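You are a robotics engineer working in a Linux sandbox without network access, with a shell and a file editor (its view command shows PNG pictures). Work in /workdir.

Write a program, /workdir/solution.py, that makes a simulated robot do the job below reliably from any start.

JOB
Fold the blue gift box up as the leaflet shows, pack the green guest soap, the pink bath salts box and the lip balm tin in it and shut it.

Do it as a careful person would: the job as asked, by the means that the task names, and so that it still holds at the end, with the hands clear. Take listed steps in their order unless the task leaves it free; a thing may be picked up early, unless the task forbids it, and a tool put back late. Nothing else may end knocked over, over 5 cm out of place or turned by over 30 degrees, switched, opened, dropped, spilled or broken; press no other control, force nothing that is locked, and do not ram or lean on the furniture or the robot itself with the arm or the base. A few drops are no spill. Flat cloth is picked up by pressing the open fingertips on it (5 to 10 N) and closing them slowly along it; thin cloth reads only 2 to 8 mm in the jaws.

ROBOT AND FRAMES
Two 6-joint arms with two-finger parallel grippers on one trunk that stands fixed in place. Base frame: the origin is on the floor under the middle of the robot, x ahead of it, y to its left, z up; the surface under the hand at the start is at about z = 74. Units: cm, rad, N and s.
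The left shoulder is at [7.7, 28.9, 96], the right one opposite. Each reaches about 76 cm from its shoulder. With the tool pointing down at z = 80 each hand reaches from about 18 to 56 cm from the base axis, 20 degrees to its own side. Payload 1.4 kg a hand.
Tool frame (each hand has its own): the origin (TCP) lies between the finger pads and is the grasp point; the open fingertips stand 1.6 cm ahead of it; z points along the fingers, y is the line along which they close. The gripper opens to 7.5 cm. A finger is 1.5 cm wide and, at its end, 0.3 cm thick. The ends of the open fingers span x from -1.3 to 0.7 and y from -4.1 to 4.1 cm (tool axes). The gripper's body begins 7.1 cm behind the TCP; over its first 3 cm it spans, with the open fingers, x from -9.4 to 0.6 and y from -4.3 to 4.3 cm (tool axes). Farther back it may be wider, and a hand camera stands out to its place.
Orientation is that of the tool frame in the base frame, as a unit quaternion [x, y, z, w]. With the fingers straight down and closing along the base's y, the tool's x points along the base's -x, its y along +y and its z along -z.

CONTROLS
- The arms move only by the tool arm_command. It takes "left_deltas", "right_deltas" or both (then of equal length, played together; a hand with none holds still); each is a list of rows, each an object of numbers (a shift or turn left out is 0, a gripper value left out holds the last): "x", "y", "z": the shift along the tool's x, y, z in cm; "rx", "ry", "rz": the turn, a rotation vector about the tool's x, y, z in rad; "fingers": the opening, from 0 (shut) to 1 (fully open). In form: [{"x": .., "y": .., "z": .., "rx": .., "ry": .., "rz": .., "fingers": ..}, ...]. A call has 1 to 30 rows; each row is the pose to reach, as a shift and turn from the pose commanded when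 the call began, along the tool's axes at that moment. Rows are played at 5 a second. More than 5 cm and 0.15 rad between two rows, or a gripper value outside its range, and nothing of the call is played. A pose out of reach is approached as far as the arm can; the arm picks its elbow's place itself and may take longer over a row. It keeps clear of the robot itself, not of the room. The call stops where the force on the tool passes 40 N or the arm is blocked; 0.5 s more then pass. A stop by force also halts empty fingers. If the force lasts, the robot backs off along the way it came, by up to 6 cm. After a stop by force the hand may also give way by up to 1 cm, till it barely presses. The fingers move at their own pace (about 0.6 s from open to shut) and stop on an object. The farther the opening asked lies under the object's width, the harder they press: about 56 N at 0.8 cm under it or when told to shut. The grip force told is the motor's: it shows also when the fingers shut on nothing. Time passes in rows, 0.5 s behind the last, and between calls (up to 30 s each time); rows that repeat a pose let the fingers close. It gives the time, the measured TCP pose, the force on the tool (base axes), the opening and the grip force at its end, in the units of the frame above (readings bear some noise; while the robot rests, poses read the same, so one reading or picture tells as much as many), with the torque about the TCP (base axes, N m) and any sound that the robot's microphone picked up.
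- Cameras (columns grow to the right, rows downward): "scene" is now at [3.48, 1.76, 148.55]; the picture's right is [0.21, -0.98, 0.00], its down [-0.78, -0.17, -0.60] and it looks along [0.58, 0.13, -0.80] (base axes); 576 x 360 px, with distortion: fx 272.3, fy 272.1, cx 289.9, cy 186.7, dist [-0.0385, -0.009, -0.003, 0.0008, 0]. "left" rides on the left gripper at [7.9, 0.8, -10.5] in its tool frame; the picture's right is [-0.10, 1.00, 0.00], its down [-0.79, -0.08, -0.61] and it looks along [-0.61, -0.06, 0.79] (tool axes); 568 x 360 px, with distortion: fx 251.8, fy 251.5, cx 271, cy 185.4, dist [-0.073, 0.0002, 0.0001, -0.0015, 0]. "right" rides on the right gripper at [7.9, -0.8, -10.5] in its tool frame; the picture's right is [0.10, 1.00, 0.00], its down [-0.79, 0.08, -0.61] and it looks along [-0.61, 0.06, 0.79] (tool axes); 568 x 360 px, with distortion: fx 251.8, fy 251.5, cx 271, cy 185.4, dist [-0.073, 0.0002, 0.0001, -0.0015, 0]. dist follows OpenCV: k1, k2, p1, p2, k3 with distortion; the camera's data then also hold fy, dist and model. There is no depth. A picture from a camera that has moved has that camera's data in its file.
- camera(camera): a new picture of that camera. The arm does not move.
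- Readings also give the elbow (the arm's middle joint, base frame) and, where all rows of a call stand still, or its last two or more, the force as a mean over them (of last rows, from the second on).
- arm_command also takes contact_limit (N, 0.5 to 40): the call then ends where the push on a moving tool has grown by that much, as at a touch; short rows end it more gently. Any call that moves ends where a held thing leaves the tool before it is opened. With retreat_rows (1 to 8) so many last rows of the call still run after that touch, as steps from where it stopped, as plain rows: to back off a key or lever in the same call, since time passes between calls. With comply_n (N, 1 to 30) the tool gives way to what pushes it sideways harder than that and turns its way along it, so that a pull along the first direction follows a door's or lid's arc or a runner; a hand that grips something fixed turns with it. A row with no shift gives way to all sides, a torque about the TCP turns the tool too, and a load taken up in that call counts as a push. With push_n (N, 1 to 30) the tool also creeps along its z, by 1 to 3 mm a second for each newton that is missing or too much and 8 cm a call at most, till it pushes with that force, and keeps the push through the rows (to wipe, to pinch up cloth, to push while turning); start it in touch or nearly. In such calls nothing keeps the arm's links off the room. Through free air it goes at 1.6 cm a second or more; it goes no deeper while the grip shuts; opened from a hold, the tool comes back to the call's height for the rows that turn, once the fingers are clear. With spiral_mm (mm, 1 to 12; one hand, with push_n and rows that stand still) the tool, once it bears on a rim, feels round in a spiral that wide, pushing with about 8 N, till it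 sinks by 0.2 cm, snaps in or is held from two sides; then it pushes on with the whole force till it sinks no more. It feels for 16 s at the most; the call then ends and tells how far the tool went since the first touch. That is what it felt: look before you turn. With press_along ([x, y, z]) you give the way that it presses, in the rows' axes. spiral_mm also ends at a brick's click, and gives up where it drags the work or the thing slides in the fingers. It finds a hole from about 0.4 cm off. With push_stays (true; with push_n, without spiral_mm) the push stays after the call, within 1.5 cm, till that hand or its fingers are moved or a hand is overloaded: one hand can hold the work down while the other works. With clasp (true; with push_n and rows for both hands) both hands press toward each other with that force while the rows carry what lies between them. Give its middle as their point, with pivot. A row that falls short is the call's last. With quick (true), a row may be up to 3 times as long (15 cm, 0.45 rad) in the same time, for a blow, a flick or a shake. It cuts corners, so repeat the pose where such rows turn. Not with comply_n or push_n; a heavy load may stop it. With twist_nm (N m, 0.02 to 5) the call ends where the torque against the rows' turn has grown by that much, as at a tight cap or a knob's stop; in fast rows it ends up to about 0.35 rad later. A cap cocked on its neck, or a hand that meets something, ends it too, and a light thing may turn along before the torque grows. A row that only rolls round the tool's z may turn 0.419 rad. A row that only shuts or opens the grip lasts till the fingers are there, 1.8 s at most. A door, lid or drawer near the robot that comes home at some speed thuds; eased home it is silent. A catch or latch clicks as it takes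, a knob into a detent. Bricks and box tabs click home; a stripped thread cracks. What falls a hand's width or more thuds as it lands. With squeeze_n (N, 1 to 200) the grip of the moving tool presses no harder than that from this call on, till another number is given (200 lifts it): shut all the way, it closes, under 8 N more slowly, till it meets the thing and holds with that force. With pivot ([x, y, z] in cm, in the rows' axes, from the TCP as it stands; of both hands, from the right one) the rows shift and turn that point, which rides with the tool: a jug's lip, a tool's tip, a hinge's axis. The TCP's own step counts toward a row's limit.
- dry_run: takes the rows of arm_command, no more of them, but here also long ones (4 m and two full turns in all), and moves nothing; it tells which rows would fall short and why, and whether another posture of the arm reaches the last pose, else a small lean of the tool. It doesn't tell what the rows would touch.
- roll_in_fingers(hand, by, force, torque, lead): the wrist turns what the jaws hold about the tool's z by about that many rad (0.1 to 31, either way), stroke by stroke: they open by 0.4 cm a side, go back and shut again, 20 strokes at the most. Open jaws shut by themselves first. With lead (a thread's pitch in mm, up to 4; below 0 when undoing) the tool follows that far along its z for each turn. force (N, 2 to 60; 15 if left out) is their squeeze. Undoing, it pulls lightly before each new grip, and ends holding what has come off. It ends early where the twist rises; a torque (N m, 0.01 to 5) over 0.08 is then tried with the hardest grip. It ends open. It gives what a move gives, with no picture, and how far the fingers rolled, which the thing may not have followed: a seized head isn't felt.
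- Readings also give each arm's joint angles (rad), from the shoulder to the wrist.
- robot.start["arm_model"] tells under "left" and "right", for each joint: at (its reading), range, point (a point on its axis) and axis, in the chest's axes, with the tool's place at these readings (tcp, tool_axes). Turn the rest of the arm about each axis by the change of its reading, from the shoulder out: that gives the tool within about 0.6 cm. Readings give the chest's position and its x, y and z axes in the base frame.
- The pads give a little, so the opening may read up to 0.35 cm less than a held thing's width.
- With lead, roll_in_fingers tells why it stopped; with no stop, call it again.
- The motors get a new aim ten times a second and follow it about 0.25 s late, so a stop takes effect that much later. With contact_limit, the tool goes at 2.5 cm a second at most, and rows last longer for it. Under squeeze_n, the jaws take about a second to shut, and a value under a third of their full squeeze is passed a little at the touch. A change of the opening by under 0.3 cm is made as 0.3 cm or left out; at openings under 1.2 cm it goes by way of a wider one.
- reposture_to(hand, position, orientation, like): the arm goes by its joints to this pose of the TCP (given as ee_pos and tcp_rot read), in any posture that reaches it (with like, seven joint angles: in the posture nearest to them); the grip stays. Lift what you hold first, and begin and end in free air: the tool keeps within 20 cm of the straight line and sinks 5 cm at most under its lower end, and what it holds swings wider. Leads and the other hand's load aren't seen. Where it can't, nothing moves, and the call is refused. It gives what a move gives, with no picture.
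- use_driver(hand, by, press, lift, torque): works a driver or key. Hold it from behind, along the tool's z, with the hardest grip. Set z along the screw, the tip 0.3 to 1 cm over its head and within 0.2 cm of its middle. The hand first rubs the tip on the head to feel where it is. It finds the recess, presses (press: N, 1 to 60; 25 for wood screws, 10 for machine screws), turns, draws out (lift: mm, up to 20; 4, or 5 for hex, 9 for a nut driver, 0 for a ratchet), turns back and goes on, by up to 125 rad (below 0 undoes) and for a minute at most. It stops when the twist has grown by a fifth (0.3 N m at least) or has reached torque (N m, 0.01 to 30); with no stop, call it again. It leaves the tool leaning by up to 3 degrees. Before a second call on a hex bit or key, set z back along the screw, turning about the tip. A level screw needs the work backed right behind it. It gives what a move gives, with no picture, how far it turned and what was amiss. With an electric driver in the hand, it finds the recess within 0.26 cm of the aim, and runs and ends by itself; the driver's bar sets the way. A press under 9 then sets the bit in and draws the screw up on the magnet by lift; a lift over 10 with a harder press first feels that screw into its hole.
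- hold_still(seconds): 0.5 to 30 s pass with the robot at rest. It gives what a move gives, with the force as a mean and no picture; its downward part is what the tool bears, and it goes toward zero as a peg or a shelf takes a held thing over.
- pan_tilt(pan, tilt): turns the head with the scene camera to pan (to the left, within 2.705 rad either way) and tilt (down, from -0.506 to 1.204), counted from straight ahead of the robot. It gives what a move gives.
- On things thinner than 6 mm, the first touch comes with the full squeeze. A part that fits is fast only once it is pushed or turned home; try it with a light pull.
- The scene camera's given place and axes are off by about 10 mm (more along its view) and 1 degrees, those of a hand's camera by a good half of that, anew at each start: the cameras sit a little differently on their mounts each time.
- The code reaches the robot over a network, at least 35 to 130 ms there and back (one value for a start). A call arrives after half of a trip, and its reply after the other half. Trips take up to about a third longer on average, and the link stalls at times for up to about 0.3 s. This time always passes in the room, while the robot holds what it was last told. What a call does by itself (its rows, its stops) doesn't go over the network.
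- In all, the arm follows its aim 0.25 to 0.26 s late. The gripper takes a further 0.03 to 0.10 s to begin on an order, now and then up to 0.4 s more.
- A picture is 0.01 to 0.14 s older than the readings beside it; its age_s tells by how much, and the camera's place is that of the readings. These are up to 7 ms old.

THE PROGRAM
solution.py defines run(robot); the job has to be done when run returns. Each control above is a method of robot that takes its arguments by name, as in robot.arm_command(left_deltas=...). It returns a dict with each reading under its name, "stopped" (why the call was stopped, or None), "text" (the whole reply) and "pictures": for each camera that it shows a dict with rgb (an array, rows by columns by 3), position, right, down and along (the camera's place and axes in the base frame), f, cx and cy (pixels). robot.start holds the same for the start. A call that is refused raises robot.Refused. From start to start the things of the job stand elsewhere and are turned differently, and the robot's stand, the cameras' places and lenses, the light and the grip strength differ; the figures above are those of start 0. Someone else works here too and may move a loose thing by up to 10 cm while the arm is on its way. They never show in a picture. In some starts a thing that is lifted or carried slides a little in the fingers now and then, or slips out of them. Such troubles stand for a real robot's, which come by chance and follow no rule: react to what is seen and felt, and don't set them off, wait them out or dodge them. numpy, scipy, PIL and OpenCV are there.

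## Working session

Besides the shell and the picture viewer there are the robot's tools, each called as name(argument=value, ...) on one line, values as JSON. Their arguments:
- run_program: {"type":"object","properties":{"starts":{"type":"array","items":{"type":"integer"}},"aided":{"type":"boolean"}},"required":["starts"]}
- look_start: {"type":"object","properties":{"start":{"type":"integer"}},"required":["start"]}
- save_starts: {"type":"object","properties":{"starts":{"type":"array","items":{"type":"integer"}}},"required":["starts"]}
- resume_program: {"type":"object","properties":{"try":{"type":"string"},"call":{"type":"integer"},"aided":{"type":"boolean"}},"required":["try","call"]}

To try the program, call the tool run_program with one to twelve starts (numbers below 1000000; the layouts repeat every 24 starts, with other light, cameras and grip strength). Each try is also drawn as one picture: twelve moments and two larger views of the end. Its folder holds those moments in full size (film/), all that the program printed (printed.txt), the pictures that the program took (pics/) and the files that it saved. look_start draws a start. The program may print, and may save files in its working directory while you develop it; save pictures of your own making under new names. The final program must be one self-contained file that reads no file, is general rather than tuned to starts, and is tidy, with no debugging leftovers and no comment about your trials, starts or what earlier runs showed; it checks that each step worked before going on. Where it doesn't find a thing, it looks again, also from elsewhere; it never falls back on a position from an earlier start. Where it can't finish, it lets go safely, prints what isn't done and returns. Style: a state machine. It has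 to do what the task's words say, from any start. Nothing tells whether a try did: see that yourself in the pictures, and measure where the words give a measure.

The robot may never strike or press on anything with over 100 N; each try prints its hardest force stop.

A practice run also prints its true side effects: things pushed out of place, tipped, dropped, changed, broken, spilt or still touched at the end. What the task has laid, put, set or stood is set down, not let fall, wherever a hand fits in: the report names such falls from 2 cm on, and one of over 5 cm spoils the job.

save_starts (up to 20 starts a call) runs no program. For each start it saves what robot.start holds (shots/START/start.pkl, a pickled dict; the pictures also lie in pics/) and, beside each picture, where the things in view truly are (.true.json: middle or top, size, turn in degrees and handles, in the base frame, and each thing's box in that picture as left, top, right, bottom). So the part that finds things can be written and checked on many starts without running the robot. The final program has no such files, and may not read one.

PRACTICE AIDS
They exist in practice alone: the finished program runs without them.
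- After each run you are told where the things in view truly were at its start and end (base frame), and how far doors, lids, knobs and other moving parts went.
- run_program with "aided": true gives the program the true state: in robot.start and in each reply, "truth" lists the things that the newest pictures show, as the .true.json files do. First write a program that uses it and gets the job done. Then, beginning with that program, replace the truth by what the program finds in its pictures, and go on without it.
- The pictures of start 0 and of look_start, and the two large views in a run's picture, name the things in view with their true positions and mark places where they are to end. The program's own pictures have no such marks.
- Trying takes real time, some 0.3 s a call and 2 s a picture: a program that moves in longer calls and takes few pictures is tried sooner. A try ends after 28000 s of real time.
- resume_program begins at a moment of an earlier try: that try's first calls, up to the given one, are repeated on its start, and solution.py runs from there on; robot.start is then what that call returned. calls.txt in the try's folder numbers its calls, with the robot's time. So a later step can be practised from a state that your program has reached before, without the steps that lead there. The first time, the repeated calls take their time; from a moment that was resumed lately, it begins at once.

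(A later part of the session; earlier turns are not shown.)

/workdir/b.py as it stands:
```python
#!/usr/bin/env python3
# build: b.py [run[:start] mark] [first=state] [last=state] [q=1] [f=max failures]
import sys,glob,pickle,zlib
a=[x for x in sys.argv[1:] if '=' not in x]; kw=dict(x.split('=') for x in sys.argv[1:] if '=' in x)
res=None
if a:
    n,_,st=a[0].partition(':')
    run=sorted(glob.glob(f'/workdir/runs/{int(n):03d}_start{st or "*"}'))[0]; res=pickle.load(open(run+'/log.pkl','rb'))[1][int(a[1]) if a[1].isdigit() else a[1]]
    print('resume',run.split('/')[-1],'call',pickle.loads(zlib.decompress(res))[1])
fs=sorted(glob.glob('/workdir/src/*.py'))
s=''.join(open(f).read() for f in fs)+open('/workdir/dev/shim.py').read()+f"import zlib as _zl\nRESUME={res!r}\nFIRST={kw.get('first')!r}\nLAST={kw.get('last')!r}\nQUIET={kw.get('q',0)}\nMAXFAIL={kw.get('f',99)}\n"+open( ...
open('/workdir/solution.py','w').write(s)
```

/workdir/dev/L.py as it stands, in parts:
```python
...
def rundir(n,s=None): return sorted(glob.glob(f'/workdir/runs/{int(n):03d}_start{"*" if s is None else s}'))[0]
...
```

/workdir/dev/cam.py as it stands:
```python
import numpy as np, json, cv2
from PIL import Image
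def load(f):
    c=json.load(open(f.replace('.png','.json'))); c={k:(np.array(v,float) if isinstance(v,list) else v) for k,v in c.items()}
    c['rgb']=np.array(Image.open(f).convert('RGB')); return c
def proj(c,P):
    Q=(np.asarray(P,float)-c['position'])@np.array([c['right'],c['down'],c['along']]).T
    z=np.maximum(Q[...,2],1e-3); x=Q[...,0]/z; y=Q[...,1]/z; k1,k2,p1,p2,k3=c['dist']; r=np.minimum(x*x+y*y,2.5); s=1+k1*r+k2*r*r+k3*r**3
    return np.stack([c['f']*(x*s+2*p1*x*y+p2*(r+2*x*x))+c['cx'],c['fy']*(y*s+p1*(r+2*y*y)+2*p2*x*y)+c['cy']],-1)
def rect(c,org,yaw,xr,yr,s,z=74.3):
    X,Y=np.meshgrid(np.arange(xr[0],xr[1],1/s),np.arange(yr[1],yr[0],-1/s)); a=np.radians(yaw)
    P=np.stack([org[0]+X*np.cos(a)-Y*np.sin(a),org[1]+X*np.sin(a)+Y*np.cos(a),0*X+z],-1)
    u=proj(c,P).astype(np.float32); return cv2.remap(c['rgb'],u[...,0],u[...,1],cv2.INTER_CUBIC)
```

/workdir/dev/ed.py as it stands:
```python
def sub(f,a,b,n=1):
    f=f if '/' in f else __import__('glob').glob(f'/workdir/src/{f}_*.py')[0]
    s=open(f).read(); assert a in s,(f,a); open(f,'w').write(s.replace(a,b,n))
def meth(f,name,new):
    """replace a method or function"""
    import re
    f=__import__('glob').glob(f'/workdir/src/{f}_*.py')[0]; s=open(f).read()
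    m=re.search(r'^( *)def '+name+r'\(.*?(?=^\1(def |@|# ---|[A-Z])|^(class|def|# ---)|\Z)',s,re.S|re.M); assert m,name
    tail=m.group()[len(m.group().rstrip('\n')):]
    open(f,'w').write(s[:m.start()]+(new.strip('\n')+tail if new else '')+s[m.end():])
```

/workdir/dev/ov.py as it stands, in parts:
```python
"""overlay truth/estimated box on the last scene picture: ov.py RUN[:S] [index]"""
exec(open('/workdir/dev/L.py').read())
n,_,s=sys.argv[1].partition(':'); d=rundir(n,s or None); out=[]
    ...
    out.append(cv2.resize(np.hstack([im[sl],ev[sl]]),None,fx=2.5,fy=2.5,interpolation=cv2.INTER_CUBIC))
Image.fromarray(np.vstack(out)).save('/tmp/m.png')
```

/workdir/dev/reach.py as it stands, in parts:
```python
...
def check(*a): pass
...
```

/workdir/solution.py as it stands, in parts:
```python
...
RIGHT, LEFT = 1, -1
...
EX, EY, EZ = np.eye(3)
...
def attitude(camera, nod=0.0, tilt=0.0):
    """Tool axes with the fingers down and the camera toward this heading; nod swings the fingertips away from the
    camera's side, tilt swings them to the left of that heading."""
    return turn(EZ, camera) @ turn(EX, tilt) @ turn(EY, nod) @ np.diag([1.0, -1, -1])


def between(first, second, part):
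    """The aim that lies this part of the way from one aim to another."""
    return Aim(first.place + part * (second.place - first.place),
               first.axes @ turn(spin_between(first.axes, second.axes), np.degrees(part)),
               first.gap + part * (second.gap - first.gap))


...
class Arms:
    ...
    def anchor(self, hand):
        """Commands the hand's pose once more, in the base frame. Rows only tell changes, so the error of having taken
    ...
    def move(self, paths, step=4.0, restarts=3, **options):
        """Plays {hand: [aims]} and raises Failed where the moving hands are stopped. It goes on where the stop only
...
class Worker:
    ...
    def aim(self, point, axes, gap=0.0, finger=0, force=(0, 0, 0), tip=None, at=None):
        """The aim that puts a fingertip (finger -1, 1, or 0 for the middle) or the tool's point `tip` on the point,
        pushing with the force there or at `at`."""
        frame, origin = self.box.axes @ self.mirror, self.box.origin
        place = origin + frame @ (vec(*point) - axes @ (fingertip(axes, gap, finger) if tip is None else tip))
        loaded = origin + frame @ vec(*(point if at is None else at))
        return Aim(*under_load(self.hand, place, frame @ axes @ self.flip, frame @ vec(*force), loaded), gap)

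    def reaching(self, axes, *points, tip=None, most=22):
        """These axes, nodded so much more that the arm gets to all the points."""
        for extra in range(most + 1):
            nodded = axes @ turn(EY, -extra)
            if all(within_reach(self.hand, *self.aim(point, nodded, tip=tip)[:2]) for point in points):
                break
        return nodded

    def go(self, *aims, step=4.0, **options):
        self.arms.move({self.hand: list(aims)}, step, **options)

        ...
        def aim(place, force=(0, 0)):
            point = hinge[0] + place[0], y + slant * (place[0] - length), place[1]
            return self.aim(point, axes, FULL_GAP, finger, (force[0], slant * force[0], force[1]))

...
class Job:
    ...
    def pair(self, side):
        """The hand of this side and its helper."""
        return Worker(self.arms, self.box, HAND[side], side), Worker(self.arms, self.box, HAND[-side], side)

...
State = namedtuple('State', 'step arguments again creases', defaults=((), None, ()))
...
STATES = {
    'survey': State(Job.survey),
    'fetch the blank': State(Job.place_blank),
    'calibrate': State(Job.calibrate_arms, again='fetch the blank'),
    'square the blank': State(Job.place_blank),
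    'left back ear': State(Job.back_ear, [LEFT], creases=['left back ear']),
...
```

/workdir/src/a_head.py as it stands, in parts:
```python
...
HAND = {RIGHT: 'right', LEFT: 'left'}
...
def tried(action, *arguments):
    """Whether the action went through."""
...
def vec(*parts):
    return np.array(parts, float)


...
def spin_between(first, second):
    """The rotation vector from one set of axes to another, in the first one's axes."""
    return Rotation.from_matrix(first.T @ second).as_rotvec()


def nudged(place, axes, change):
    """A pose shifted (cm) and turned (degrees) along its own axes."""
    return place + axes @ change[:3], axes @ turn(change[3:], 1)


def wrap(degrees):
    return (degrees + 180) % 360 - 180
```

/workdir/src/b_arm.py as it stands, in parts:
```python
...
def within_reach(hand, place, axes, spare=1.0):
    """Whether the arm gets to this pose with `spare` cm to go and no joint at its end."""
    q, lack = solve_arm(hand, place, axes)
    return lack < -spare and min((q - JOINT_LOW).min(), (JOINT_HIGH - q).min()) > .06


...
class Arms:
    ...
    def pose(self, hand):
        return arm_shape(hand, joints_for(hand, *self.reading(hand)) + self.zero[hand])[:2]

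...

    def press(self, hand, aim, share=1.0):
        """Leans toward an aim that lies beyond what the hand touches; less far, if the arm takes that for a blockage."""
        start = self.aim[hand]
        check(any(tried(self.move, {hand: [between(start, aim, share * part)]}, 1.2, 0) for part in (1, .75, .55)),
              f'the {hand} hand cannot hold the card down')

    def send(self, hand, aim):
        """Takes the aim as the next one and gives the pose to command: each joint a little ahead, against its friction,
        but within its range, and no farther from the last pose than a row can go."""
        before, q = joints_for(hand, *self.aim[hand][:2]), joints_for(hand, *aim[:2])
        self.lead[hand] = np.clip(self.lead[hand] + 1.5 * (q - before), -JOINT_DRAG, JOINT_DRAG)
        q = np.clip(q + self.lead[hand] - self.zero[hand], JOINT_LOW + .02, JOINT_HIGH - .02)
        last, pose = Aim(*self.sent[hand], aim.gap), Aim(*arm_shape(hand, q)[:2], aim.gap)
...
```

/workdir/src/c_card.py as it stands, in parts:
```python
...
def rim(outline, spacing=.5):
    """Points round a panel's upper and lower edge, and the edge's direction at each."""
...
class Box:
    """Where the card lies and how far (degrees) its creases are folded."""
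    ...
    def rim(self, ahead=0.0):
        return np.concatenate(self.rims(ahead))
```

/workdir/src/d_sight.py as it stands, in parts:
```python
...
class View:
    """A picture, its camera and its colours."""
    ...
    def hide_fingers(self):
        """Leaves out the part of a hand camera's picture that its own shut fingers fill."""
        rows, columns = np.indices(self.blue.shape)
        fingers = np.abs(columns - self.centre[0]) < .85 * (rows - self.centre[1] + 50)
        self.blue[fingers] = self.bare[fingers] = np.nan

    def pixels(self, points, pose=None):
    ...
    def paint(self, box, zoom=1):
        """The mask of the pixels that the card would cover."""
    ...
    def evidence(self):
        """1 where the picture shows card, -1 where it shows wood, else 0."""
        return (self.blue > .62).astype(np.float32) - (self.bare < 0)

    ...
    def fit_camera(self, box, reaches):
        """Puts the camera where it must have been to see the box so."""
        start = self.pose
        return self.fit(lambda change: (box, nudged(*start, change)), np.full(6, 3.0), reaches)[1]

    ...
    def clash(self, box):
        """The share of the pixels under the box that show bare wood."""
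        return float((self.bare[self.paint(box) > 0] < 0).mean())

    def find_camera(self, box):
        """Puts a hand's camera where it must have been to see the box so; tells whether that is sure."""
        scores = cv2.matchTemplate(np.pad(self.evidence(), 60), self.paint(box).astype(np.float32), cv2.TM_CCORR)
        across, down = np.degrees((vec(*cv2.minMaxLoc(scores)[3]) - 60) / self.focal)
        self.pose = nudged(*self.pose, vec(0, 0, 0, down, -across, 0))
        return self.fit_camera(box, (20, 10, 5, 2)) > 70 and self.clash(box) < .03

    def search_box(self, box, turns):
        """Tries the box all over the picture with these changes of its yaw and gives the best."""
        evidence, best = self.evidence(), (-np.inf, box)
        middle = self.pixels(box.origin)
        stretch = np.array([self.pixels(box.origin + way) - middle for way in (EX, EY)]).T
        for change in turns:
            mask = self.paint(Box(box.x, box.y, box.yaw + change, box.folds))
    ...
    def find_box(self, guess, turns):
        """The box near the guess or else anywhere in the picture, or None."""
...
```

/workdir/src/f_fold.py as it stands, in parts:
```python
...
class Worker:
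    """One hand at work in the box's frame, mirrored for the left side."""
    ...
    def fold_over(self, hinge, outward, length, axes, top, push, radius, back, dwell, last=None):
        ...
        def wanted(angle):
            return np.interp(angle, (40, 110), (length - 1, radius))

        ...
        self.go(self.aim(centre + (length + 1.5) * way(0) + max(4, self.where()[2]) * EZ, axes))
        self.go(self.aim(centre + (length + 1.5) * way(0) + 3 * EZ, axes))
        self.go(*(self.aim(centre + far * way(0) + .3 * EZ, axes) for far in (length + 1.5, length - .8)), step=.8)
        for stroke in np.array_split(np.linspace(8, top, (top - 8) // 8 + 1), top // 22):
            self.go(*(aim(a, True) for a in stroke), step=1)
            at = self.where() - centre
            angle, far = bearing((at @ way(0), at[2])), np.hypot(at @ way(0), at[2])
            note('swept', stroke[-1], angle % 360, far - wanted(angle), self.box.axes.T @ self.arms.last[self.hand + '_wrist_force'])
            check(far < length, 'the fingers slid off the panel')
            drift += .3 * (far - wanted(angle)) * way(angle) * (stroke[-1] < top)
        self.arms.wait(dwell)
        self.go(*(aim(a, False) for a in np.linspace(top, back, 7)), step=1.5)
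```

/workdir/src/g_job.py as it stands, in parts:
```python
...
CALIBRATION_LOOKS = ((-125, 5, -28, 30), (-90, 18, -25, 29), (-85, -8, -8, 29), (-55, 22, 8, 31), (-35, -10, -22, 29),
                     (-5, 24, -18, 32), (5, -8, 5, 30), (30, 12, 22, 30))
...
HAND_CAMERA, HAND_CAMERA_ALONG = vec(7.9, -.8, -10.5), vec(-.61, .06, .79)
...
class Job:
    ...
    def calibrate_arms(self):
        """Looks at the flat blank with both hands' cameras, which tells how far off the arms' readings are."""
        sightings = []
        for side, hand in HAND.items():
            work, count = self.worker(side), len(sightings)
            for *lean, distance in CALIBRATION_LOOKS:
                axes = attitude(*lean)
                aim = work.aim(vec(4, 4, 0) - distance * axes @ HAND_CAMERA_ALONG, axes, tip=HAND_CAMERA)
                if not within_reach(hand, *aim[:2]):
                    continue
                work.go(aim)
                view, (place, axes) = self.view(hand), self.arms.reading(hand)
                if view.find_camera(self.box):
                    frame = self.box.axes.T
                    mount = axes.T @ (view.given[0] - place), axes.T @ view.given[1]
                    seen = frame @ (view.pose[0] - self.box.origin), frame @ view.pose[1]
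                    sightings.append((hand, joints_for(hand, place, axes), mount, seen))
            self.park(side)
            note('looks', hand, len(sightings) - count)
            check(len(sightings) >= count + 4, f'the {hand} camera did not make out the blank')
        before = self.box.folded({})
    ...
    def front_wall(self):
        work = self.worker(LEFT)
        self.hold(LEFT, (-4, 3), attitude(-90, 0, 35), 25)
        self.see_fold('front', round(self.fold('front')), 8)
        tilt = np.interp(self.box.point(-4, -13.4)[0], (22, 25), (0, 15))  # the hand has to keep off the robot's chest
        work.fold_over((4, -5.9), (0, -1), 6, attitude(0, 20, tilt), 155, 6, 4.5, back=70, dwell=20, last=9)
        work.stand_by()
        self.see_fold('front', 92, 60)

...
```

resume_program(try="runs/091_start100", call=118, aided=true)

```text
start 100: the program ran to its end; ended at 377 s after 93 calls; force stops 0; side effects: none; picture: runs/093_start100/film.png
truly, at the start (base frame, cm): blue gift box middle [44.3, 17.7, 74.1], turned -63.0 degrees; green guest soap middle [41.9, -27.6, 75.4], turned 178.0 degrees; blue gift box inside top [44.7, 17.8, 74.3], turned -63.0 degrees; pink bath salts box middle [42.1, -19.8, 75.4], turned 178.0 degrees; lip balm tin middle [42.3, -12.0, 75.3], turned 178.0 degrees; blue gift box front wall middle [36.3, 13.6, 74.1], turned to 0.0 degrees (shut 90.0, open 0.0); blue gift box right front ear middle [41.8, 2.8, 74.1], turned to -0.0 degrees (shut 90.0, open 0.0); wooden gift tray middle [42.1, -19.8, 74.5], turned 178.0 degrees; blue gift box left front ear middle [30.9, 24.5, 74.1], turned to -0.0 degrees (shut 90.0, open 0.0); blue gift box right outer wall middle [50.2, 6.0, 74.1], turned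 to -0.0 degrees (shut 90.0, open 0.0); blue gift box left outer wall middle [38.5, 29.3, 74.1], turned to -0.0 degrees (shut 90.0, open 0.0); blue gift box right wall top middle [51.7, 2.9, 74.1], turned to 0.0 degrees (shut 90.0, open 0.0); blue gift box left wall top middle [37.0, 32.4, 74.1], turned to 0.0 degrees (shut 90.0, open 0.0); blue gift box back wall middle [52.4, 21.7, 74.1], turned to -0.0 degrees (shut 90.0, open 0.0); blue gift box right inner wall middle [53.2, -0.1, 74.1], turned to 0.0 degrees (shut 90.0, open 0.0); blue gift box left inner wall middle [35.4, 35.5, 74.1], turned to 0.0 degrees (shut 90.0, open 0.0)
truly, at the end (base frame, cm): blue gift box middle [37.9, 18.6, 74.1], turned -89.0 degrees; blue gift box inside top [38.3, 18.6, 74.3], turned -89.0 degrees; lip balm tin middle [42.3, -12.0, 75.3], turned 178.0 degrees; blue gift box back wall middle [47.0, 18.8, 74.2], turned to 0.0 degrees (shut 90.0, open 0.0); blue gift box right outer wall middle [38.1, 5.6, 74.2], turned to 0.1 degrees (shut 90.0, open 0.0); blue gift box right back ear middle [47.0, 6.7, 74.2], turned to 0.1 degrees (shut 90.0, open 0.0); blue gift box right wall top middle [38.2, 2.2, 74.2], turned to 0.4 degrees (shut 90.0, open 0.0); blue gift box front wall middle [29.1, 18.5, 75.1], turned to 18.3 degrees (shut 90.0, open 0.0); blue gift box right front ear middle [29.4, 6.4, 75.1], turned to 0.0 degrees (shut 90.0, open 0.0); blue gift box left inner wall middle [37.7, 38.6, 74.2], turned to -0.0 degrees (shut 90.0, open 0.0); blue gift box left back ear middle [46.7, 28.3, 76.8], turned to 89.6 degrees (shut 90.0, open 0.0); blue gift box lid middle [55.9, 18.9, 74.2], turned to -0.0 degrees (shut 90.0, open 0.0); blue gift box right inner wall middle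 [38.2, -1.3, 74.2], turned to -0.0 degrees (shut 90.0, open 0.0); blue gift box left wall top middle [37.7, 35.1, 74.2], turned to 0.3 degrees (shut 90.0, open 0.0); blue gift box right lid wing middle [56.1, 7.9, 74.2], turned to 0.0 degrees (shut 90.0, open 0.0); blue gift box left outer wall middle [37.8, 31.6, 74.2], turned to 0.0 degrees (shut 90.0, open 0.0)
truly, parts that move: blue gift box front wall turns from 90 (shut) to 0 (open) degrees: 0 at the start, 0 to 18.5 on the way, 18.3 at the end; blue gift box right front ear turns from 90 (shut) to 0 (open) degrees: -0 at the start, -0 to 0.1 on the way, 0 at the end; blue gift box left front ear turns from 90 (shut) to 0 (open) degrees: -0 at the start, -0 to 0.2 on the way, 0.2 at the end; blue gift box right outer wall turns from 90 (shut) to 0 (open) degrees: -0 at the start, -0 to 0.5 on the way, 0.1 at the end; blue gift box left outer wall turns from 90 (shut) to 0 (open) degrees: -0 at the start, -0 to 0.7 on the way, 0 at the end; blue gift box right wall top turns from 90 (shut) to 0 (open) degrees: 0 at the start, 0 to 0.5 on the way, 0.4 at the end; blue gift box left wall top turns from 90 (shut) to 0 (open) degrees: 0 at the start, 0 to 0.3 on the way, 0.3 at the end; blue gift box back wall turns from 90 (shut) to 0 (open) degrees: -0 at the start, -0.2 to -0 on the way, 0 at the end
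1.2 [('ok', 20.0, 21.1), ('ok', 19.6, 20.6), 'row 12 (right hand):', ('ok', 21.5, 21.4)]
2 [('ok', 21.6, 21.0), 'row 8 (right hand): ', ('ok', 20.6, 20.3), ('ok', 21.4, 20.4)]
3.3 [('ok', 19.9, 20.4), ('ok', 20.1, 19.8), ('ok', 19.7, 19.2), ('ok', 21.7, 20.1)]
0.7 [('ok', 20.9, 20.0), ('ok', 19.9, 19.6), ('ok', 20.2, 20.6), ('ok', 20.7, 20.4)]
```

```bash
cd /workdir; ./b.py 91:100 "front wall" last="draw in" f=0; cat >> solution.py <<'EOF'

def _exp(job):
    work, helper = job.pair(LEFT)
    A = job.arms
    x, y = -4, 3
    axes = helper.reaching(attitude(-90, 0, 35), (x, y, .3), (x, y, 8))
    helper.go(helper.aim((x, y, 11), axes))
    for mode, n in (('still', 3), ('two', 8), ('twostill', 3), ('fast', 8)):
        res = []
        for k in range(n):
            helper.go(helper.aim((x, y, 3), axes), step=2.5); A.anchor('right')
            a0 = helper.aim((x, y, .3), axes)
            helper.go(a0, step=1.2)
            a1 = helper.aim((x, y, .3), axes, force=-25 * EZ)
            try:
                if mode == 'still': A.move({'right': [a1] * 8}, 1.2, 0)
                if mode == 'fast': A.move({'right': [a1]}, 4, 0)
                if mode[:3] == 'two':
                    A.move({'right': [between(a0, a1, .55)]}, 1.2, 0)
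                    A.move({'right': [a1] * (8 if mode == 'twostill' else 1)}, 1.2, 0)
                res.append(A.last['right_wrist_force'][2])
                helper.go(helper.aim((x, y, .3), axes), step=2.5)
            except Failed as e:
                res.append(str(e)[11:18])
        print(mode, res)
    raise _End
STATES['front wall'] = State(_exp)
_loud = lambda *a: 0
EOF
```

```text
resume 091_start100 call 118
```

resume_program(try="runs/091_start100", call=118, aided=true)

```text
start 100: the program ran to its end; ended at 389 s after 119 calls; force stops 0; side effects: gift box is still touched; picture: runs/094_start100/film.png
truly, at the start (base frame, cm): blue gift box middle [44.3, 17.7, 74.1], turned -63.0 degrees; green guest soap middle [41.9, -27.6, 75.4], turned 178.0 degrees; blue gift box inside top [44.7, 17.8, 74.3], turned -63.0 degrees; pink bath salts box middle [42.1, -19.8, 75.4], turned 178.0 degrees; lip balm tin middle [42.3, -12.0, 75.3], turned 178.0 degrees; blue gift box front wall middle [36.3, 13.6, 74.1], turned to 0.0 degrees (shut 90.0, open 0.0); blue gift box right front ear middle [41.8, 2.8, 74.1], turned to -0.0 degrees (shut 90.0, open 0.0); wooden gift tray middle [42.1, -19.8, 74.5], turned 178.0 degrees; blue gift box left front ear middle [30.9, 24.5, 74.1], turned to -0.0 degrees (shut 90.0, open 0.0); blue gift box right outer wall middle [50.2, 6.0, 74.1], turned to -0.0 degrees (shut 90.0, open 0.0); blue gift box left outer wall middle [38.5, 29.3, 74.1], turned to -0.0 degrees (shut 90.0, open 0.0); blue gift box right wall top middle [51.7, 2.9, 74.1], turned to 0.0 degrees (shut 90.0, open 0.0); blue gift box left wall top middle [37.0, 32.4, 74.1], turned to 0.0 degrees (shut 90.0, open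 0.0); blue gift box back wall middle [52.4, 21.7, 74.1], turned to -0.0 degrees (shut 90.0, open 0.0); blue gift box right inner wall middle [53.2, -0.1, 74.1], turned to 0.0 degrees (shut 90.0, open 0.0); blue gift box left inner wall middle [35.4, 35.5, 74.1], turned to 0.0 degrees (shut 90.0, open 0.0)
truly, at the end (base frame, cm): blue gift box middle [37.9, 18.6, 74.1], turned -89.0 degrees; blue gift box inside top [38.3, 18.6, 74.3], turned -89.0 degrees; lip balm tin middle [42.3, -12.0, 75.3], turned 178.0 degrees; blue gift box back wall middle [47.0, 18.7, 74.1], turned to 0.0 degrees (shut 90.0, open 0.0); blue gift box right outer wall middle [38.1, 5.6, 74.2], turned to 0.1 degrees (shut 90.0, open 0.0); blue gift box right back ear middle [47.0, 6.6, 74.2], turned to 0.0 degrees (shut 90.0, open 0.0); blue gift box right wall top middle [38.1, 2.1, 74.2], turned to 0.4 degrees (shut 90.0, open 0.0); blue gift box front wall middle [29.0, 18.4, 75.1], turned to 18.3 degrees (shut 90.0, open 0.0); blue gift box right front ear middle [29.3, 6.3, 75.1], turned to 0.0 degrees (shut 90.0, open 0.0); blue gift box left inner wall middle [37.6, 38.5, 74.2], turned to -0.0 degrees (shut 90.0, open 0.0); blue gift box left back ear middle [46.7, 28.2, 76.8], turned to 89.6 degrees (shut 90.0, open 0.0); blue gift box right inner wall middle [38.2, -1.4, 74.2], turned to -0.0 degrees (shut 90.0, open 0.0); blue gift box lid middle [55.8, 18.8, 74.2], turned to 0.0 degrees (shut 90.0, open 0.0); blue gift box left wall top middle [37.7, 35.0, 74.2], turned to 0.3 degrees (shut 90.0, open 0.0); blue gift box right lid wing middle [56.1, 7.8, 74.2], turned to 0.0 degrees (shut 90.0, open 0.0); blue gift box left outer wall middle [37.7, 31.6, 74.2], turned to 0.0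 degrees (shut 90.0, open 0.0)
truly, parts that move: blue gift box front wall turns from 90 (shut) to 0 (open) degrees: 0 at the start, 0 to 18.5 on the way, 18.3 at the end; blue gift box right front ear turns from 90 (shut) to 0 (open) degrees: -0 at the start, -0 to 0.1 on the way, 0 at the end; blue gift box left front ear turns from 90 (shut) to 0 (open) degrees: -0 at the start, -0 to 0.2 on the way, 0.2 at the end; blue gift box right outer wall turns from 90 (shut) to 0 (open) degrees: -0 at the start, -0 to 0.5 on the way, 0.1 at the end; blue gift box left outer wall turns from 90 (shut) to 0 (open) degrees: -0 at the start, -0 to 0.7 on the way, 0 at the end; blue gift box right wall top turns from 90 (shut) to 0 (open) degrees: 0 at the start, 0 to 0.5 on the way, 0.4 at the end; blue gift box left wall top turns from 90 (shut) to 0 (open) degrees: 0 at the start, 0 to 0.3 on the way, 0.3 at the end; blue gift box back wall turns from 90 (shut) to 0 (open) degrees: -0 at the start, -0.2 to -0 on the way, 0 at the end
still [20.3, 21.2, 19.6]
two [19.9, 19.5, 20.4, 20.8, 20.8, 19.8, 19.9, 19.9]
twostill [20.8, 19.6, 21.5]
fast [21.7, 21.2, 19.8, 'row 5 (', 'row 5 (', 19.9, 21.0, 'row 5 (']
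```

```bash
cd /workdir; cat > /tmp/e3.py <<'EOF'
exec(open('/workdir/dev/ed.py').read())
meth('b','press','''
    def press(self, hand, aim, share=1.0):
        """Leans toward an aim that lies beyond what the hand touches. It goes in two halves and ends at rest, and
        less far if the arm still takes that for a blockage."""
        start = self.aim[hand]

        def lean(part):
            self.move({hand: [between(start, aim, part / 2)]}, 1.2, 0)
            self.move({hand: [between(start, aim, part)] * 4}, 1.2, 0)

        check(any(tried(lean, share * part) for part in (1, .9, .7)), f'the {hand} hand cannot hold the card down')
''')
sub('g',"155, 6, 4.5, back=70","155, 5.3, 4.5, back=70")
sub('f',"(40, 110)","(30, 100)")
EOF
python3 /tmp/e3.py; ./b.py 91:100 "front wall" last="draw in" f=0
```

```text
resume 091_start100 call 118
```

resume_program(try="runs/091_start100", call=118, aided=true)

```text
start 100: the program ran to its end; ended at 266 s after 24 calls; force stops 0; side effects: gift box is still touched; picture: runs/095_start100/film.png
truly, at the start (base frame, cm): blue gift box middle [44.3, 17.7, 74.1], turned -63.0 degrees; green guest soap middle [41.9, -27.6, 75.4], turned 178.0 degrees; blue gift box inside top [44.7, 17.8, 74.3], turned -63.0 degrees; pink bath salts box middle [42.1, -19.8, 75.4], turned 178.0 degrees; lip balm tin middle [42.3, -12.0, 75.3], turned 178.0 degrees; blue gift box front wall middle [36.3, 13.6, 74.1], turned to 0.0 degrees (shut 90.0, open 0.0); blue gift box right front ear middle [41.8, 2.8, 74.1], turned to -0.0 degrees (shut 90.0, open 0.0); wooden gift tray middle [42.1, -19.8, 74.5], turned 178.0 degrees; blue gift box left front ear middle [30.9, 24.5, 74.1], turned to -0.0 degrees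 (shut 90.0, open 0.0); blue gift box right outer wall middle [50.2, 6.0, 74.1], turned to -0.0 degrees (shut 90.0, open 0.0); blue gift box left outer wall middle [38.5, 29.3, 74.1], turned to -0.0 degrees (shut 90.0, open 0.0); blue gift box right wall top middle [51.7, 2.9, 74.1], turned to 0.0 degrees (shut 90.0, open 0.0); blue gift box left wall top middle [37.0, 32.4, 74.1], turned to 0.0 degrees (shut 90.0, open 0.0); blue gift box back wall middle [52.4, 21.7, 74.1], turned to -0.0 degrees (shut 90.0, open 0.0); blue gift box right inner wall middle [53.2, -0.1, 74.1], turned to 0.0 degrees (shut 90.0, open 0.0); blue gift box left inner wall middle [35.4, 35.5, 74.1], turned to 0.0 degrees (shut 90.0, open 0.0)
truly, at the end (base frame, cm): blue gift box middle [38.1, 18.8, 74.1], turned -90.0 degrees; blue gift box inside top [38.5, 18.8, 74.3], turned -90.0 degrees; lip balm tin middle [42.3, -12.0, 75.3], turned 178.0 degrees; blue gift box back wall middle [47.2, 18.9, 74.1], turned to 0.0 degrees (shut 90.0, open 0.0); blue gift box right outer wall middle [38.2, 5.8, 74.2], turned to 0.1 degrees (shut 90.0, open 0.0); blue gift box right back ear middle [47.1, 6.7, 74.2], turned to 0.1 degrees (shut 90.0, open 0.0); blue gift box front wall middle [32.2, 18.8, 77.3], turned to 90.1 degrees (shut 90.0, open 0.0); blue gift box right wall top middle [38.2, 2.3, 74.2], turned to 0.4 degrees (shut 90.0, open 0.0); blue gift box right front ear middle [31.2, 6.9, 77.2], turned to -23.2 degrees (shut 90.0, open 0.0); blue gift box left inner wall middle [38.0, 38.7, 74.2], turned to -0.0 degrees (shut 90.0, open 0.0); blue gift box right inner wall middle [38.2, -1.1, 74.2], turned to -0.0 degrees (shut 90.0, open 0.0); blue gift box left back ear middle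 [47.0, 28.4, 76.8], turned to 89.7 degrees (shut 90.0, open 0.0); blue gift box lid middle [56.0, 18.9, 74.2], turned to 0.1 degrees (shut 90.0, open 0.0); blue gift box left wall top middle [38.0, 35.3, 74.2], turned to 0.3 degrees (shut 90.0, open 0.0); blue gift box right lid wing middle [56.2, 7.9, 74.2], turned to 0.0 degrees (shut 90.0, open 0.0); blue gift box left front ear middle [31.1, 30.7, 77.2], turned to -23.2 degrees (shut 90.0, open 0.0)
truly, parts that move: blue gift box front wall turns from 90 (shut) to 0 (open) degrees: 0 at the start, 0 to 150.9 on the way, 90.1 at the end; blue gift box right front ear turns from 90 (shut) to 0 (open) degrees: -0 at the start, -44.4 to 0.1 on the way, -23.2 at the end; blue gift box left front ear turns from 90 (shut) to 0 (open) degrees: -0 at the start, -44.4 to 0.2 on the way, -23.2 at the end; blue gift box right outer wall turns from 90 (shut) to 0 (open) degrees: -0 at the start, -0 to 0.5 on the way, 0.1 at the end; blue gift box left outer wall turns from 90 (shut) to 0 (open) degrees: -0 at the start, -0 to 0.7 on the way, 0 at the end; blue gift box right wall top turns from 90 (shut) to 0 (open) degrees: 0 at the start, 0 to 0.5 on the way, 0.4 at the end; blue gift box left wall top turns from 90 (shut) to 0 (open) degrees: 0 at the start, 0 to 0.3 on the way, 0.3 at the end; blue gift box back wall turns from 90 (shut) to 0 (open) degrees: -0 at the start, -0.2 to -0 on the way, 0 at the end
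## front wall call 118
124 holding right [-4.4   2.83 -0.31] front=18 Lbe=90 (38.0, 18.8, -89.0, 0)
125 seen 323 0.0 err(0.7 0.2 0.2)  
126 seen 322 0.0 err(0.7 0.2 0.3)  
126 fold front 20  
130 swept 24.33 14.46 0.68 [-1.3  -4.37  0.5 ] front=30 
131 swept 48.83 38.16 0.15 [-0.58 -3.79 -1.  ] front=50 
132 swept 73.33 78.49 0.01 [-0.89 -4.28 -0.6 ] front=81 
133 swept 97.83 103.83 0.21 [-0.1 -4.7 -0.3] front=104 
134 swept 122.33 126.84 0.2 [-0.5  -4.59  0.8 ] front=126 
135 swept 138.67 138.99 0.22 [-0.92 -5.38  7.9 ] front=138 Lfe=-5 Rfe=-5 
136 swept 155.0 148.49 0.17 [-2.55 -7.05 17.3 ] front=147 Lfe=-25 Rfe=-25 
142 seen 308 0.0 err(0.8 0.2 0.9) front=90 Rfe=-23 Lfe=-23 
142 fold front 92
```

```bash
cd /workdir; cat dev/ov.py; cat > /tmp/c115.py <<'EOF'
exec(open('/workdir/dev/L.py').read())
d=rundir(89,115)
box=View(load(d+'/pics/020_scene.png')).find_box(Box(43.8,13.9,-90),range(-30,31,6)); print(vars(box))
ims=[]
for n in (22,25,27,30,55,58,60,63):
    p=load(d+f'/pics/{n:03d}_right.png'); v=View(p); v.hide_fingers()
    scores = cv2.matchTemplate(np.pad(v.evidence(), 60), v.paint(box).astype(np.float32), cv2.TM_CCORR)
    across, down = np.degrees((vec(*cv2.minMaxLoc(scores)[3]) - 60) / v.focal)
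    v.pose = nudged(*v.pose, vec(0, 0, 0, down, -across, 0))
    h=v.fit_camera(box,(20,10,5,2)); print(n,h,v.clash(box),v.pose[0]-v.given[0],np.degrees(spin_between(v.given[1],v.pose[1])))
    im=np.array(p['rgb']).copy(); e=v.evidence(); im[e<0]=im[e<0]//2+np.uint8([100,0,0])
    for x,y in v.pixels(box.rim()).round().astype(int):
        if 0<=x<im.shape[1] and 0<=y<im.shape[0]: im[y,x]=(0,255,0)
    ims.append(im[::-1,::-1])
Image.fromarray(np.vstack([np.hstack(ims[:2]),np.hstack(ims[2:4])])).save('/tmp/m.png')
class A: pass
LOOKS=CALIBRATION_LOOKS
for st in ((38.5,10),(38.5,19),(43.8,13.9),(42.5,20),(46,12),(46,22),(38.5,25)):
  for side,hand in HAND.items():
    w=Worker(None,Box(*st,-90),hand,side); out=[]
    for *lean,dist in LOOKS:
        axes=attitude(*lean)
        ok=[within_reach(hand,*w.aim(vec(*t,0)-dist*axes@HAND_CAMERA_ALONG,axes,tip=HAND_CAMERA)[:2]) for t in ((4,4),(7,1),(10,-2),(13,-5),(16,-8))]
        out.append(ok.index(True) if any(ok) else '-')
    print(st,hand,out)
EOF
python3 /tmp/c115.py
```

```text
"""overlay truth/estimated box on the last scene picture: ov.py RUN[:S] [index]"""
exec(open('/workdir/dev/L.py').read())
n,_,s=sys.argv[1].partition(':'); d=rundir(n,s or None); out=[]
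for k in (sys.argv[2:] or [-1]):
    f,e=[p for p in pics(d) if 'scene' in p[0]][int(k)]
    p=load(f); v=View(p); im=np.array(p['rgb']).copy()
    ev=np.dstack([(v.bare<0)*255,(v.blue>.62)*0,(v.blue>.62)*255]).astype(np.uint8)
    c=v.pixels(vec(38,10,82)).astype(int); sl=np.s_[max(0,c[1]-75):c[1]+75,c[0]-100:c[0]+100]
    out.append(cv2.resize(np.hstack([im[sl],ev[sl]]),None,fx=2.5,fy=2.5,interpolation=cv2.INTER_CUBIC))
Image.fromarray(np.vstack(out)).save('/tmp/m.png')
{'x': np.float64(46.15392347065115), 'y': np.float64(14.744508652503253), 'yaw': np.float64(-90.35183668582427), 'folds': {}}
22 171 0.0004309880400818877 [ 4.08 -0.74 -1.12] [ 1.9  -3.47 -0.99]
25 34 0.03933199732798931 [ 4.69 -2.57 -0.18] [ 1.37 -7.28  5.48]
27 154 0.003431007548216606 [ 3.73  0.16 -0.74] [ 3.12 -0.52  1.2 ]
30 203 0.002068931544638019 [ 2.44  0.48 -1.49] [-1.3   0.4   3.34]
55 163 0.000621845925713329 [ 4.11 -0.69 -1.09] [ 1.92 -3.56 -1.02]
58 28 0.030941785723579775 [ 4.52 -2.43 -0.48] [ 1.59 -5.45  4.04]
60 65 0.01980430266067958 [ 1.33  0.   -2.85] [-6.53 -4.7  -3.56]
63 205 0.0022167813658020116 [ 2.42  0.47 -1.51] [-1.34  0.4   3.34]
(38.5, 10) right [0, 0, 0, 0, 3, 0, 0, 0]
(38.5, 10) left [0, 0, 0, 0, 2, 0, 0, '-']
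(38.5, 19) right [0, 0, 1, 0, 4, 0, 2, 0]
(38.5, 19) left [0, 0, 0, 0, 2, 1, 0, '-']
(43.8, 13.9) right [0, 0, 1, 0, '-', 1, 2, 0]
(43.8, 13.9) left [0, 0, 0, 0, 4, 3, 0, '-']
(42.5, 20) right [0, 0, 2, 0, '-', 1, 3, 0]
(42.5, 20) left [0, 0, 0, 0, 4, '-', 0, '-']
(46, 12) right [0, 0, 2, 0, '-', 2, 2, 0]
(46, 12) left [0, 0, 0, 0, 4, 4, 0, '-']
(46, 22) right [0, 0, 3, 0, '-', 2, 4, 0]
(46, 22) left [0, 0, 0, 0, '-', '-', 0, '-']
(38.5, 25) right [0, 0, 2, 0, 4, 1, 3, 0]
(38.5, 25) left [0, 0, 0, 0, 2, '-', 0, '-']
```

View /tmp/m.png

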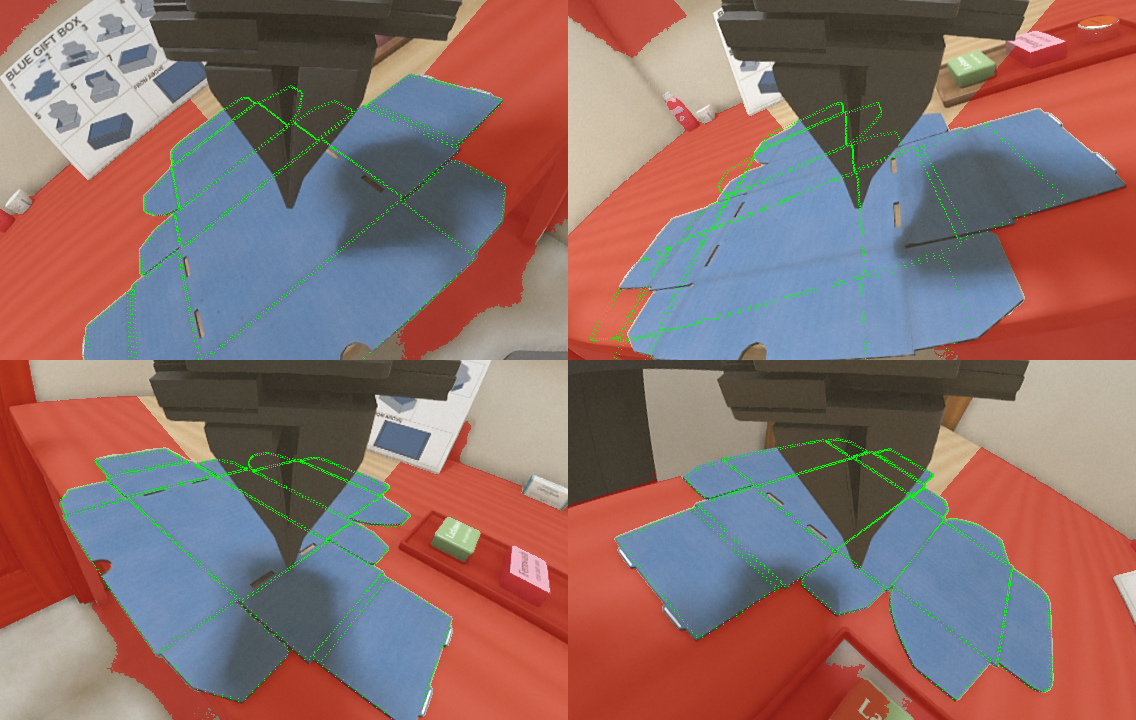

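```bash
cd /workdir; cat > /tmp/call.py <<'EOF'
exec(open('/workdir/dev/L.py').read())
from multiprocessing import Pool
import os
def one(d):
    fs=[f for f in sorted(glob.glob(d+'/pics/*.png')) if '/000_' not in f]
    k=next(i for i,f in enumerate(fs) if 'scene' not in f)
    box=View(load(fs[k-1])).find_box(Box(42,14,-90),range(-30,31,6))
    out=[]
    for f in fs[k:k+16]:
        if 'scene' in f: break
        v=View(load(f)); v.hide_fingers(); start=v.pose; r=[]
        for s in ((0,0),(3,0),(-3,0),(0,3),(0,-3)):
            v.pose=start[0]+vec(*s,0),start[1]
            scores = cv2.matchTemplate(np.pad(v.evidence(), 60), v.paint(box).astype(np.float32), cv2.TM_CCORR)
            across, down = np.degrees((vec(*cv2.minMaxLoc(scores)[3]) - 60) / v.focal)
            v.pose = nudged(*v.pose, vec(0, 0, 0, down, -across, 0))
            r.append((v.fit_camera(box,(20,10,5,2)),v.clash(box)))
        b=max(r)
        out.append('%d/%.0f'%(b[0],1000*b[1])+('' if r[0][0]>.85*b[0] else '(%d/%.0f)'%(r[0][0],1000*r[0][1]))+''.join('*' for x in r if x[0]<.85*b[0]))
    return d[-12:],out
t=time.time()
with Pool(os.cpu_count()) as p:
    for d,o in p.map(one,sorted(glob.glob('/workdir/runs/08[89]_start*'))): print(d,*o)
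print(time.time()-t,os.cpu_count())
EOF
OMP_NUM_THREADS=1 python3 /tmp/call.py
```

```text
/088_start72 186/4 207/5 224/2 199/3** 214/1 240/1 229/1 179/4 204/4* 221/2 193/3** 226/0 210/1
/088_start77 182/5 216/5* 166/0 194/3** 212/2 213/2 179/4 206/5* 160/0 189/3** 194/2 183/1
/088_start78 174/5 212/6 166/0 197/4* 216/2 214/2 173/6 203/6 180/0 198/4* 177/0 197/0
/088_start80 176/6* 205/6 165/0 190/3 198/2 210/2 175/7 213/6* 199/0 212/3 200/3 190/0
/088_start81 172/6 209/6 218/3 209/3* 233/1 196/1* 181/4* 213/5* 238/2 200/3** 212/1* 224/1
/088_start82 179/5* 211/5* 227/2 197/3** 232/1* 222/1 264/1 176/4 209/6 215/2 184/3** 222/1 222/1
/088_start83 178/5 212/6 215/2 206/3 215/1* 211/2 171/5 222/5 205/2 200/3** 197/0* 204/1
/088_start85 182/4* 224/5* 235/2 205/3** 209/2* 244/1 228/2 173/5* 207/6 211/2 202/3* 212/1 211/1
/088_start86 164/6* 207/6 161/0 195/3* 214/2* 194/0 212/1 179/5* 212/7* 154/0 220/3* 204/3 197/1
/088_start90 182/5 204/6* 157/0 175/4** 210/2 188/0 207/2 182/5 218/6 158/0 205/3* 205/0 178/0
/088_start93 177/4* 216/5* 208/2 218/2** 232/0* 246/1 234/1 170/6 212/6 193/2 195/3 223/1 201/1
/088_start94 183/4 212/5 157/0 184/3* 210/2 215/2 174/5* 207/6* 171/0 200/4* 199/1 193/1
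089_start100 170/5* 210/6 211/4* 224/1 172/5 198/7 215/2 194/10* 224/1 209/1
089_start103 184/5 221/5 175/0 185/3** 214/2 221/0 227/1 181/4 216/5 172/0 200/3** 186/1 197/1
089_start108 183/4 204/5* 188/3** 207/2* 242/2 170/5* 215/5* 215/2 198/3* 200/1
089_start111 181/5* 222/5* 217/3* 216/3 222/2 179/5* 208/6 164/0 193/4 200/2 202/0
089_start112 179/5 205/5 193/3* 223/1 176/5* 213/5 229/2 198/4* 224/1
089_start113 169/6 205/6 187/3* 185/2 170/6 223/6* 186/0 193/3** 242/1
089_start115 165/0*** 171/3** 221/3** 206/2
089_start116 172/5 197/5** 189/0 209/3** 214/3 212/1 179/6* 210/6 180/0 209/3 161/3* 187/0
089_start119 178/5 210/6 155/0 192/3* 218/3 212/0 211/2 183/4* 221/6* 159/0 200/3** 198/1 191/1
089_start121 174/6** 204/5* 194/2** 223/1 232/1 168/6** 206/6* 215/2 193/3 223/2 215/1
089_start122 173/6* 207/7 204/4* 213/2 178/5 215/7 167/0 209/5* 191/0
089_start123 176/5 210/5 217/2 204/3* 204/1 238/1 223/1 176/4 230/4* 217/2 199/3** 223/1* 215/0
56.53580331802368 2
```

```bash
cd /workdir; sed -n '/def calibrate_arms/,/forming the tray/p' src/g_job.py; cat > /tmp/e4.py <<'EOF'
exec(open('/workdir/dev/ed.py').read())
meth('d','find_camera','''
    def find_camera(self, box):
        """Puts a hand's camera where it must have been to see the box so; tells whether that is sure."""
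        (place, axes), evidence = self.pose, np.pad(self.evidence(), 60)
        for shift in product((0, 3, -3), (0, 3, -3), [0]):
            self.pose = place + shift, axes
            scores = cv2.matchTemplate(evidence, self.paint(box).astype(np.float32), cv2.TM_CCORR)
            across, down = np.degrees((vec(*cv2.minMaxLoc(scores)[3]) - 60) / self.focal)
            self.pose = nudged(*self.pose, vec(0, 0, 0, down, -across, 0))
            if self.fit_camera(box, (20, 10, 5, 2)) > 120 and self.clash(box) < .015:
                return True
        return False
''')
sub('g','''                aim = work.aim(vec(4, 4, 0) - distance * axes @ HAND_CAMERA_ALONG, axes, tip=HAND_CAMERA)
                if not within_reach(hand, *aim[:2]):
                    continue
''','''                aims = (work.aim(vec(x, 8 - x, 0) - distance * axes @ HAND_CAMERA_ALONG, axes, tip=HAND_CAMERA)
                        for x in (4, 7, 10, 13))
                aim = next((aim for aim in aims if within_reach(hand, *aim[:2])), None)
                if not aim:
                    continue
''')
sub('g',"155, 5.3, 4.5, back=70, dwell=20, last=9","152, 5.3, 4.5, back=70, dwell=20, last=7.5")
sub('f',"""            check(far < length, 'the fingers slid off the panel')
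""","""            check(far < length, 'the fingers slid off the panel')
            check(wrap(stroke[-1] - angle) < 28, 'the panel does not give way')
""")
EOF
python3 /tmp/e4.py; ./b.py last="draw in further" f=1 q=1
```

```text
    def calibrate_arms(self):
        """Looks at the flat blank with both hands' cameras, which tells how far off the arms' readings are."""
        sightings = []
        for side, hand in HAND.items():
            work, count = self.worker(side), len(sightings)
            for *lean, distance in CALIBRATION_LOOKS:
                axes = attitude(*lean)
                aim = work.aim(vec(4, 4, 0) - distance * axes @ HAND_CAMERA_ALONG, axes, tip=HAND_CAMERA)
                if not within_reach(hand, *aim[:2]):
                    continue
                work.go(aim)
                view, (place, axes) = self.view(hand), self.arms.reading(hand)
                if view.find_camera(self.box):
                    frame = self.box.axes.T
                    mount = axes.T @ (view.given[0] - place), axes.T @ view.given[1]
                    seen = frame @ (view.pose[0] - self.box.origin), frame @ view.pose[1]
                    sightings.append((hand, joints_for(hand, place, axes), mount, seen))
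            self.park(side)
            note('looks', hand, len(sightings) - count)
            check(len(sightings) >= count + 4, f'the {hand} camera did not make out the blank')
        before = self.box.folded({})
        self.see()
        check(np.hypot(self.box.x - before.x, self.box.y - before.y) < .5, 'the blank was moved')
        self.arms.zero, corrections, self.box = calibrate(sightings)
        for hand in HAND.values():
            self.arms.start_anew(hand, 0)
            self.arms.anchor(hand)
        view = self.view()
        check(view.fit_camera(self.box, (12, 6, 3, 2)) > 200, 'the head camera does not agree with the hands')
        place, axes = view.given
        corrections['scene'] = np.r_[axes.T @ (view.pose[0] - place), np.degrees(spin_between(axes, view.pose[1]))]
        self.correction = corrections
        self.edge += self.box.x - before.x
        self.room = view.room(self.edge)
        note('calibrated', self.box, *(np.degrees(z).round(1) for z in self.arms.zero.values()))

    # ------------------------------------------------------------ forming the tray of the box
```

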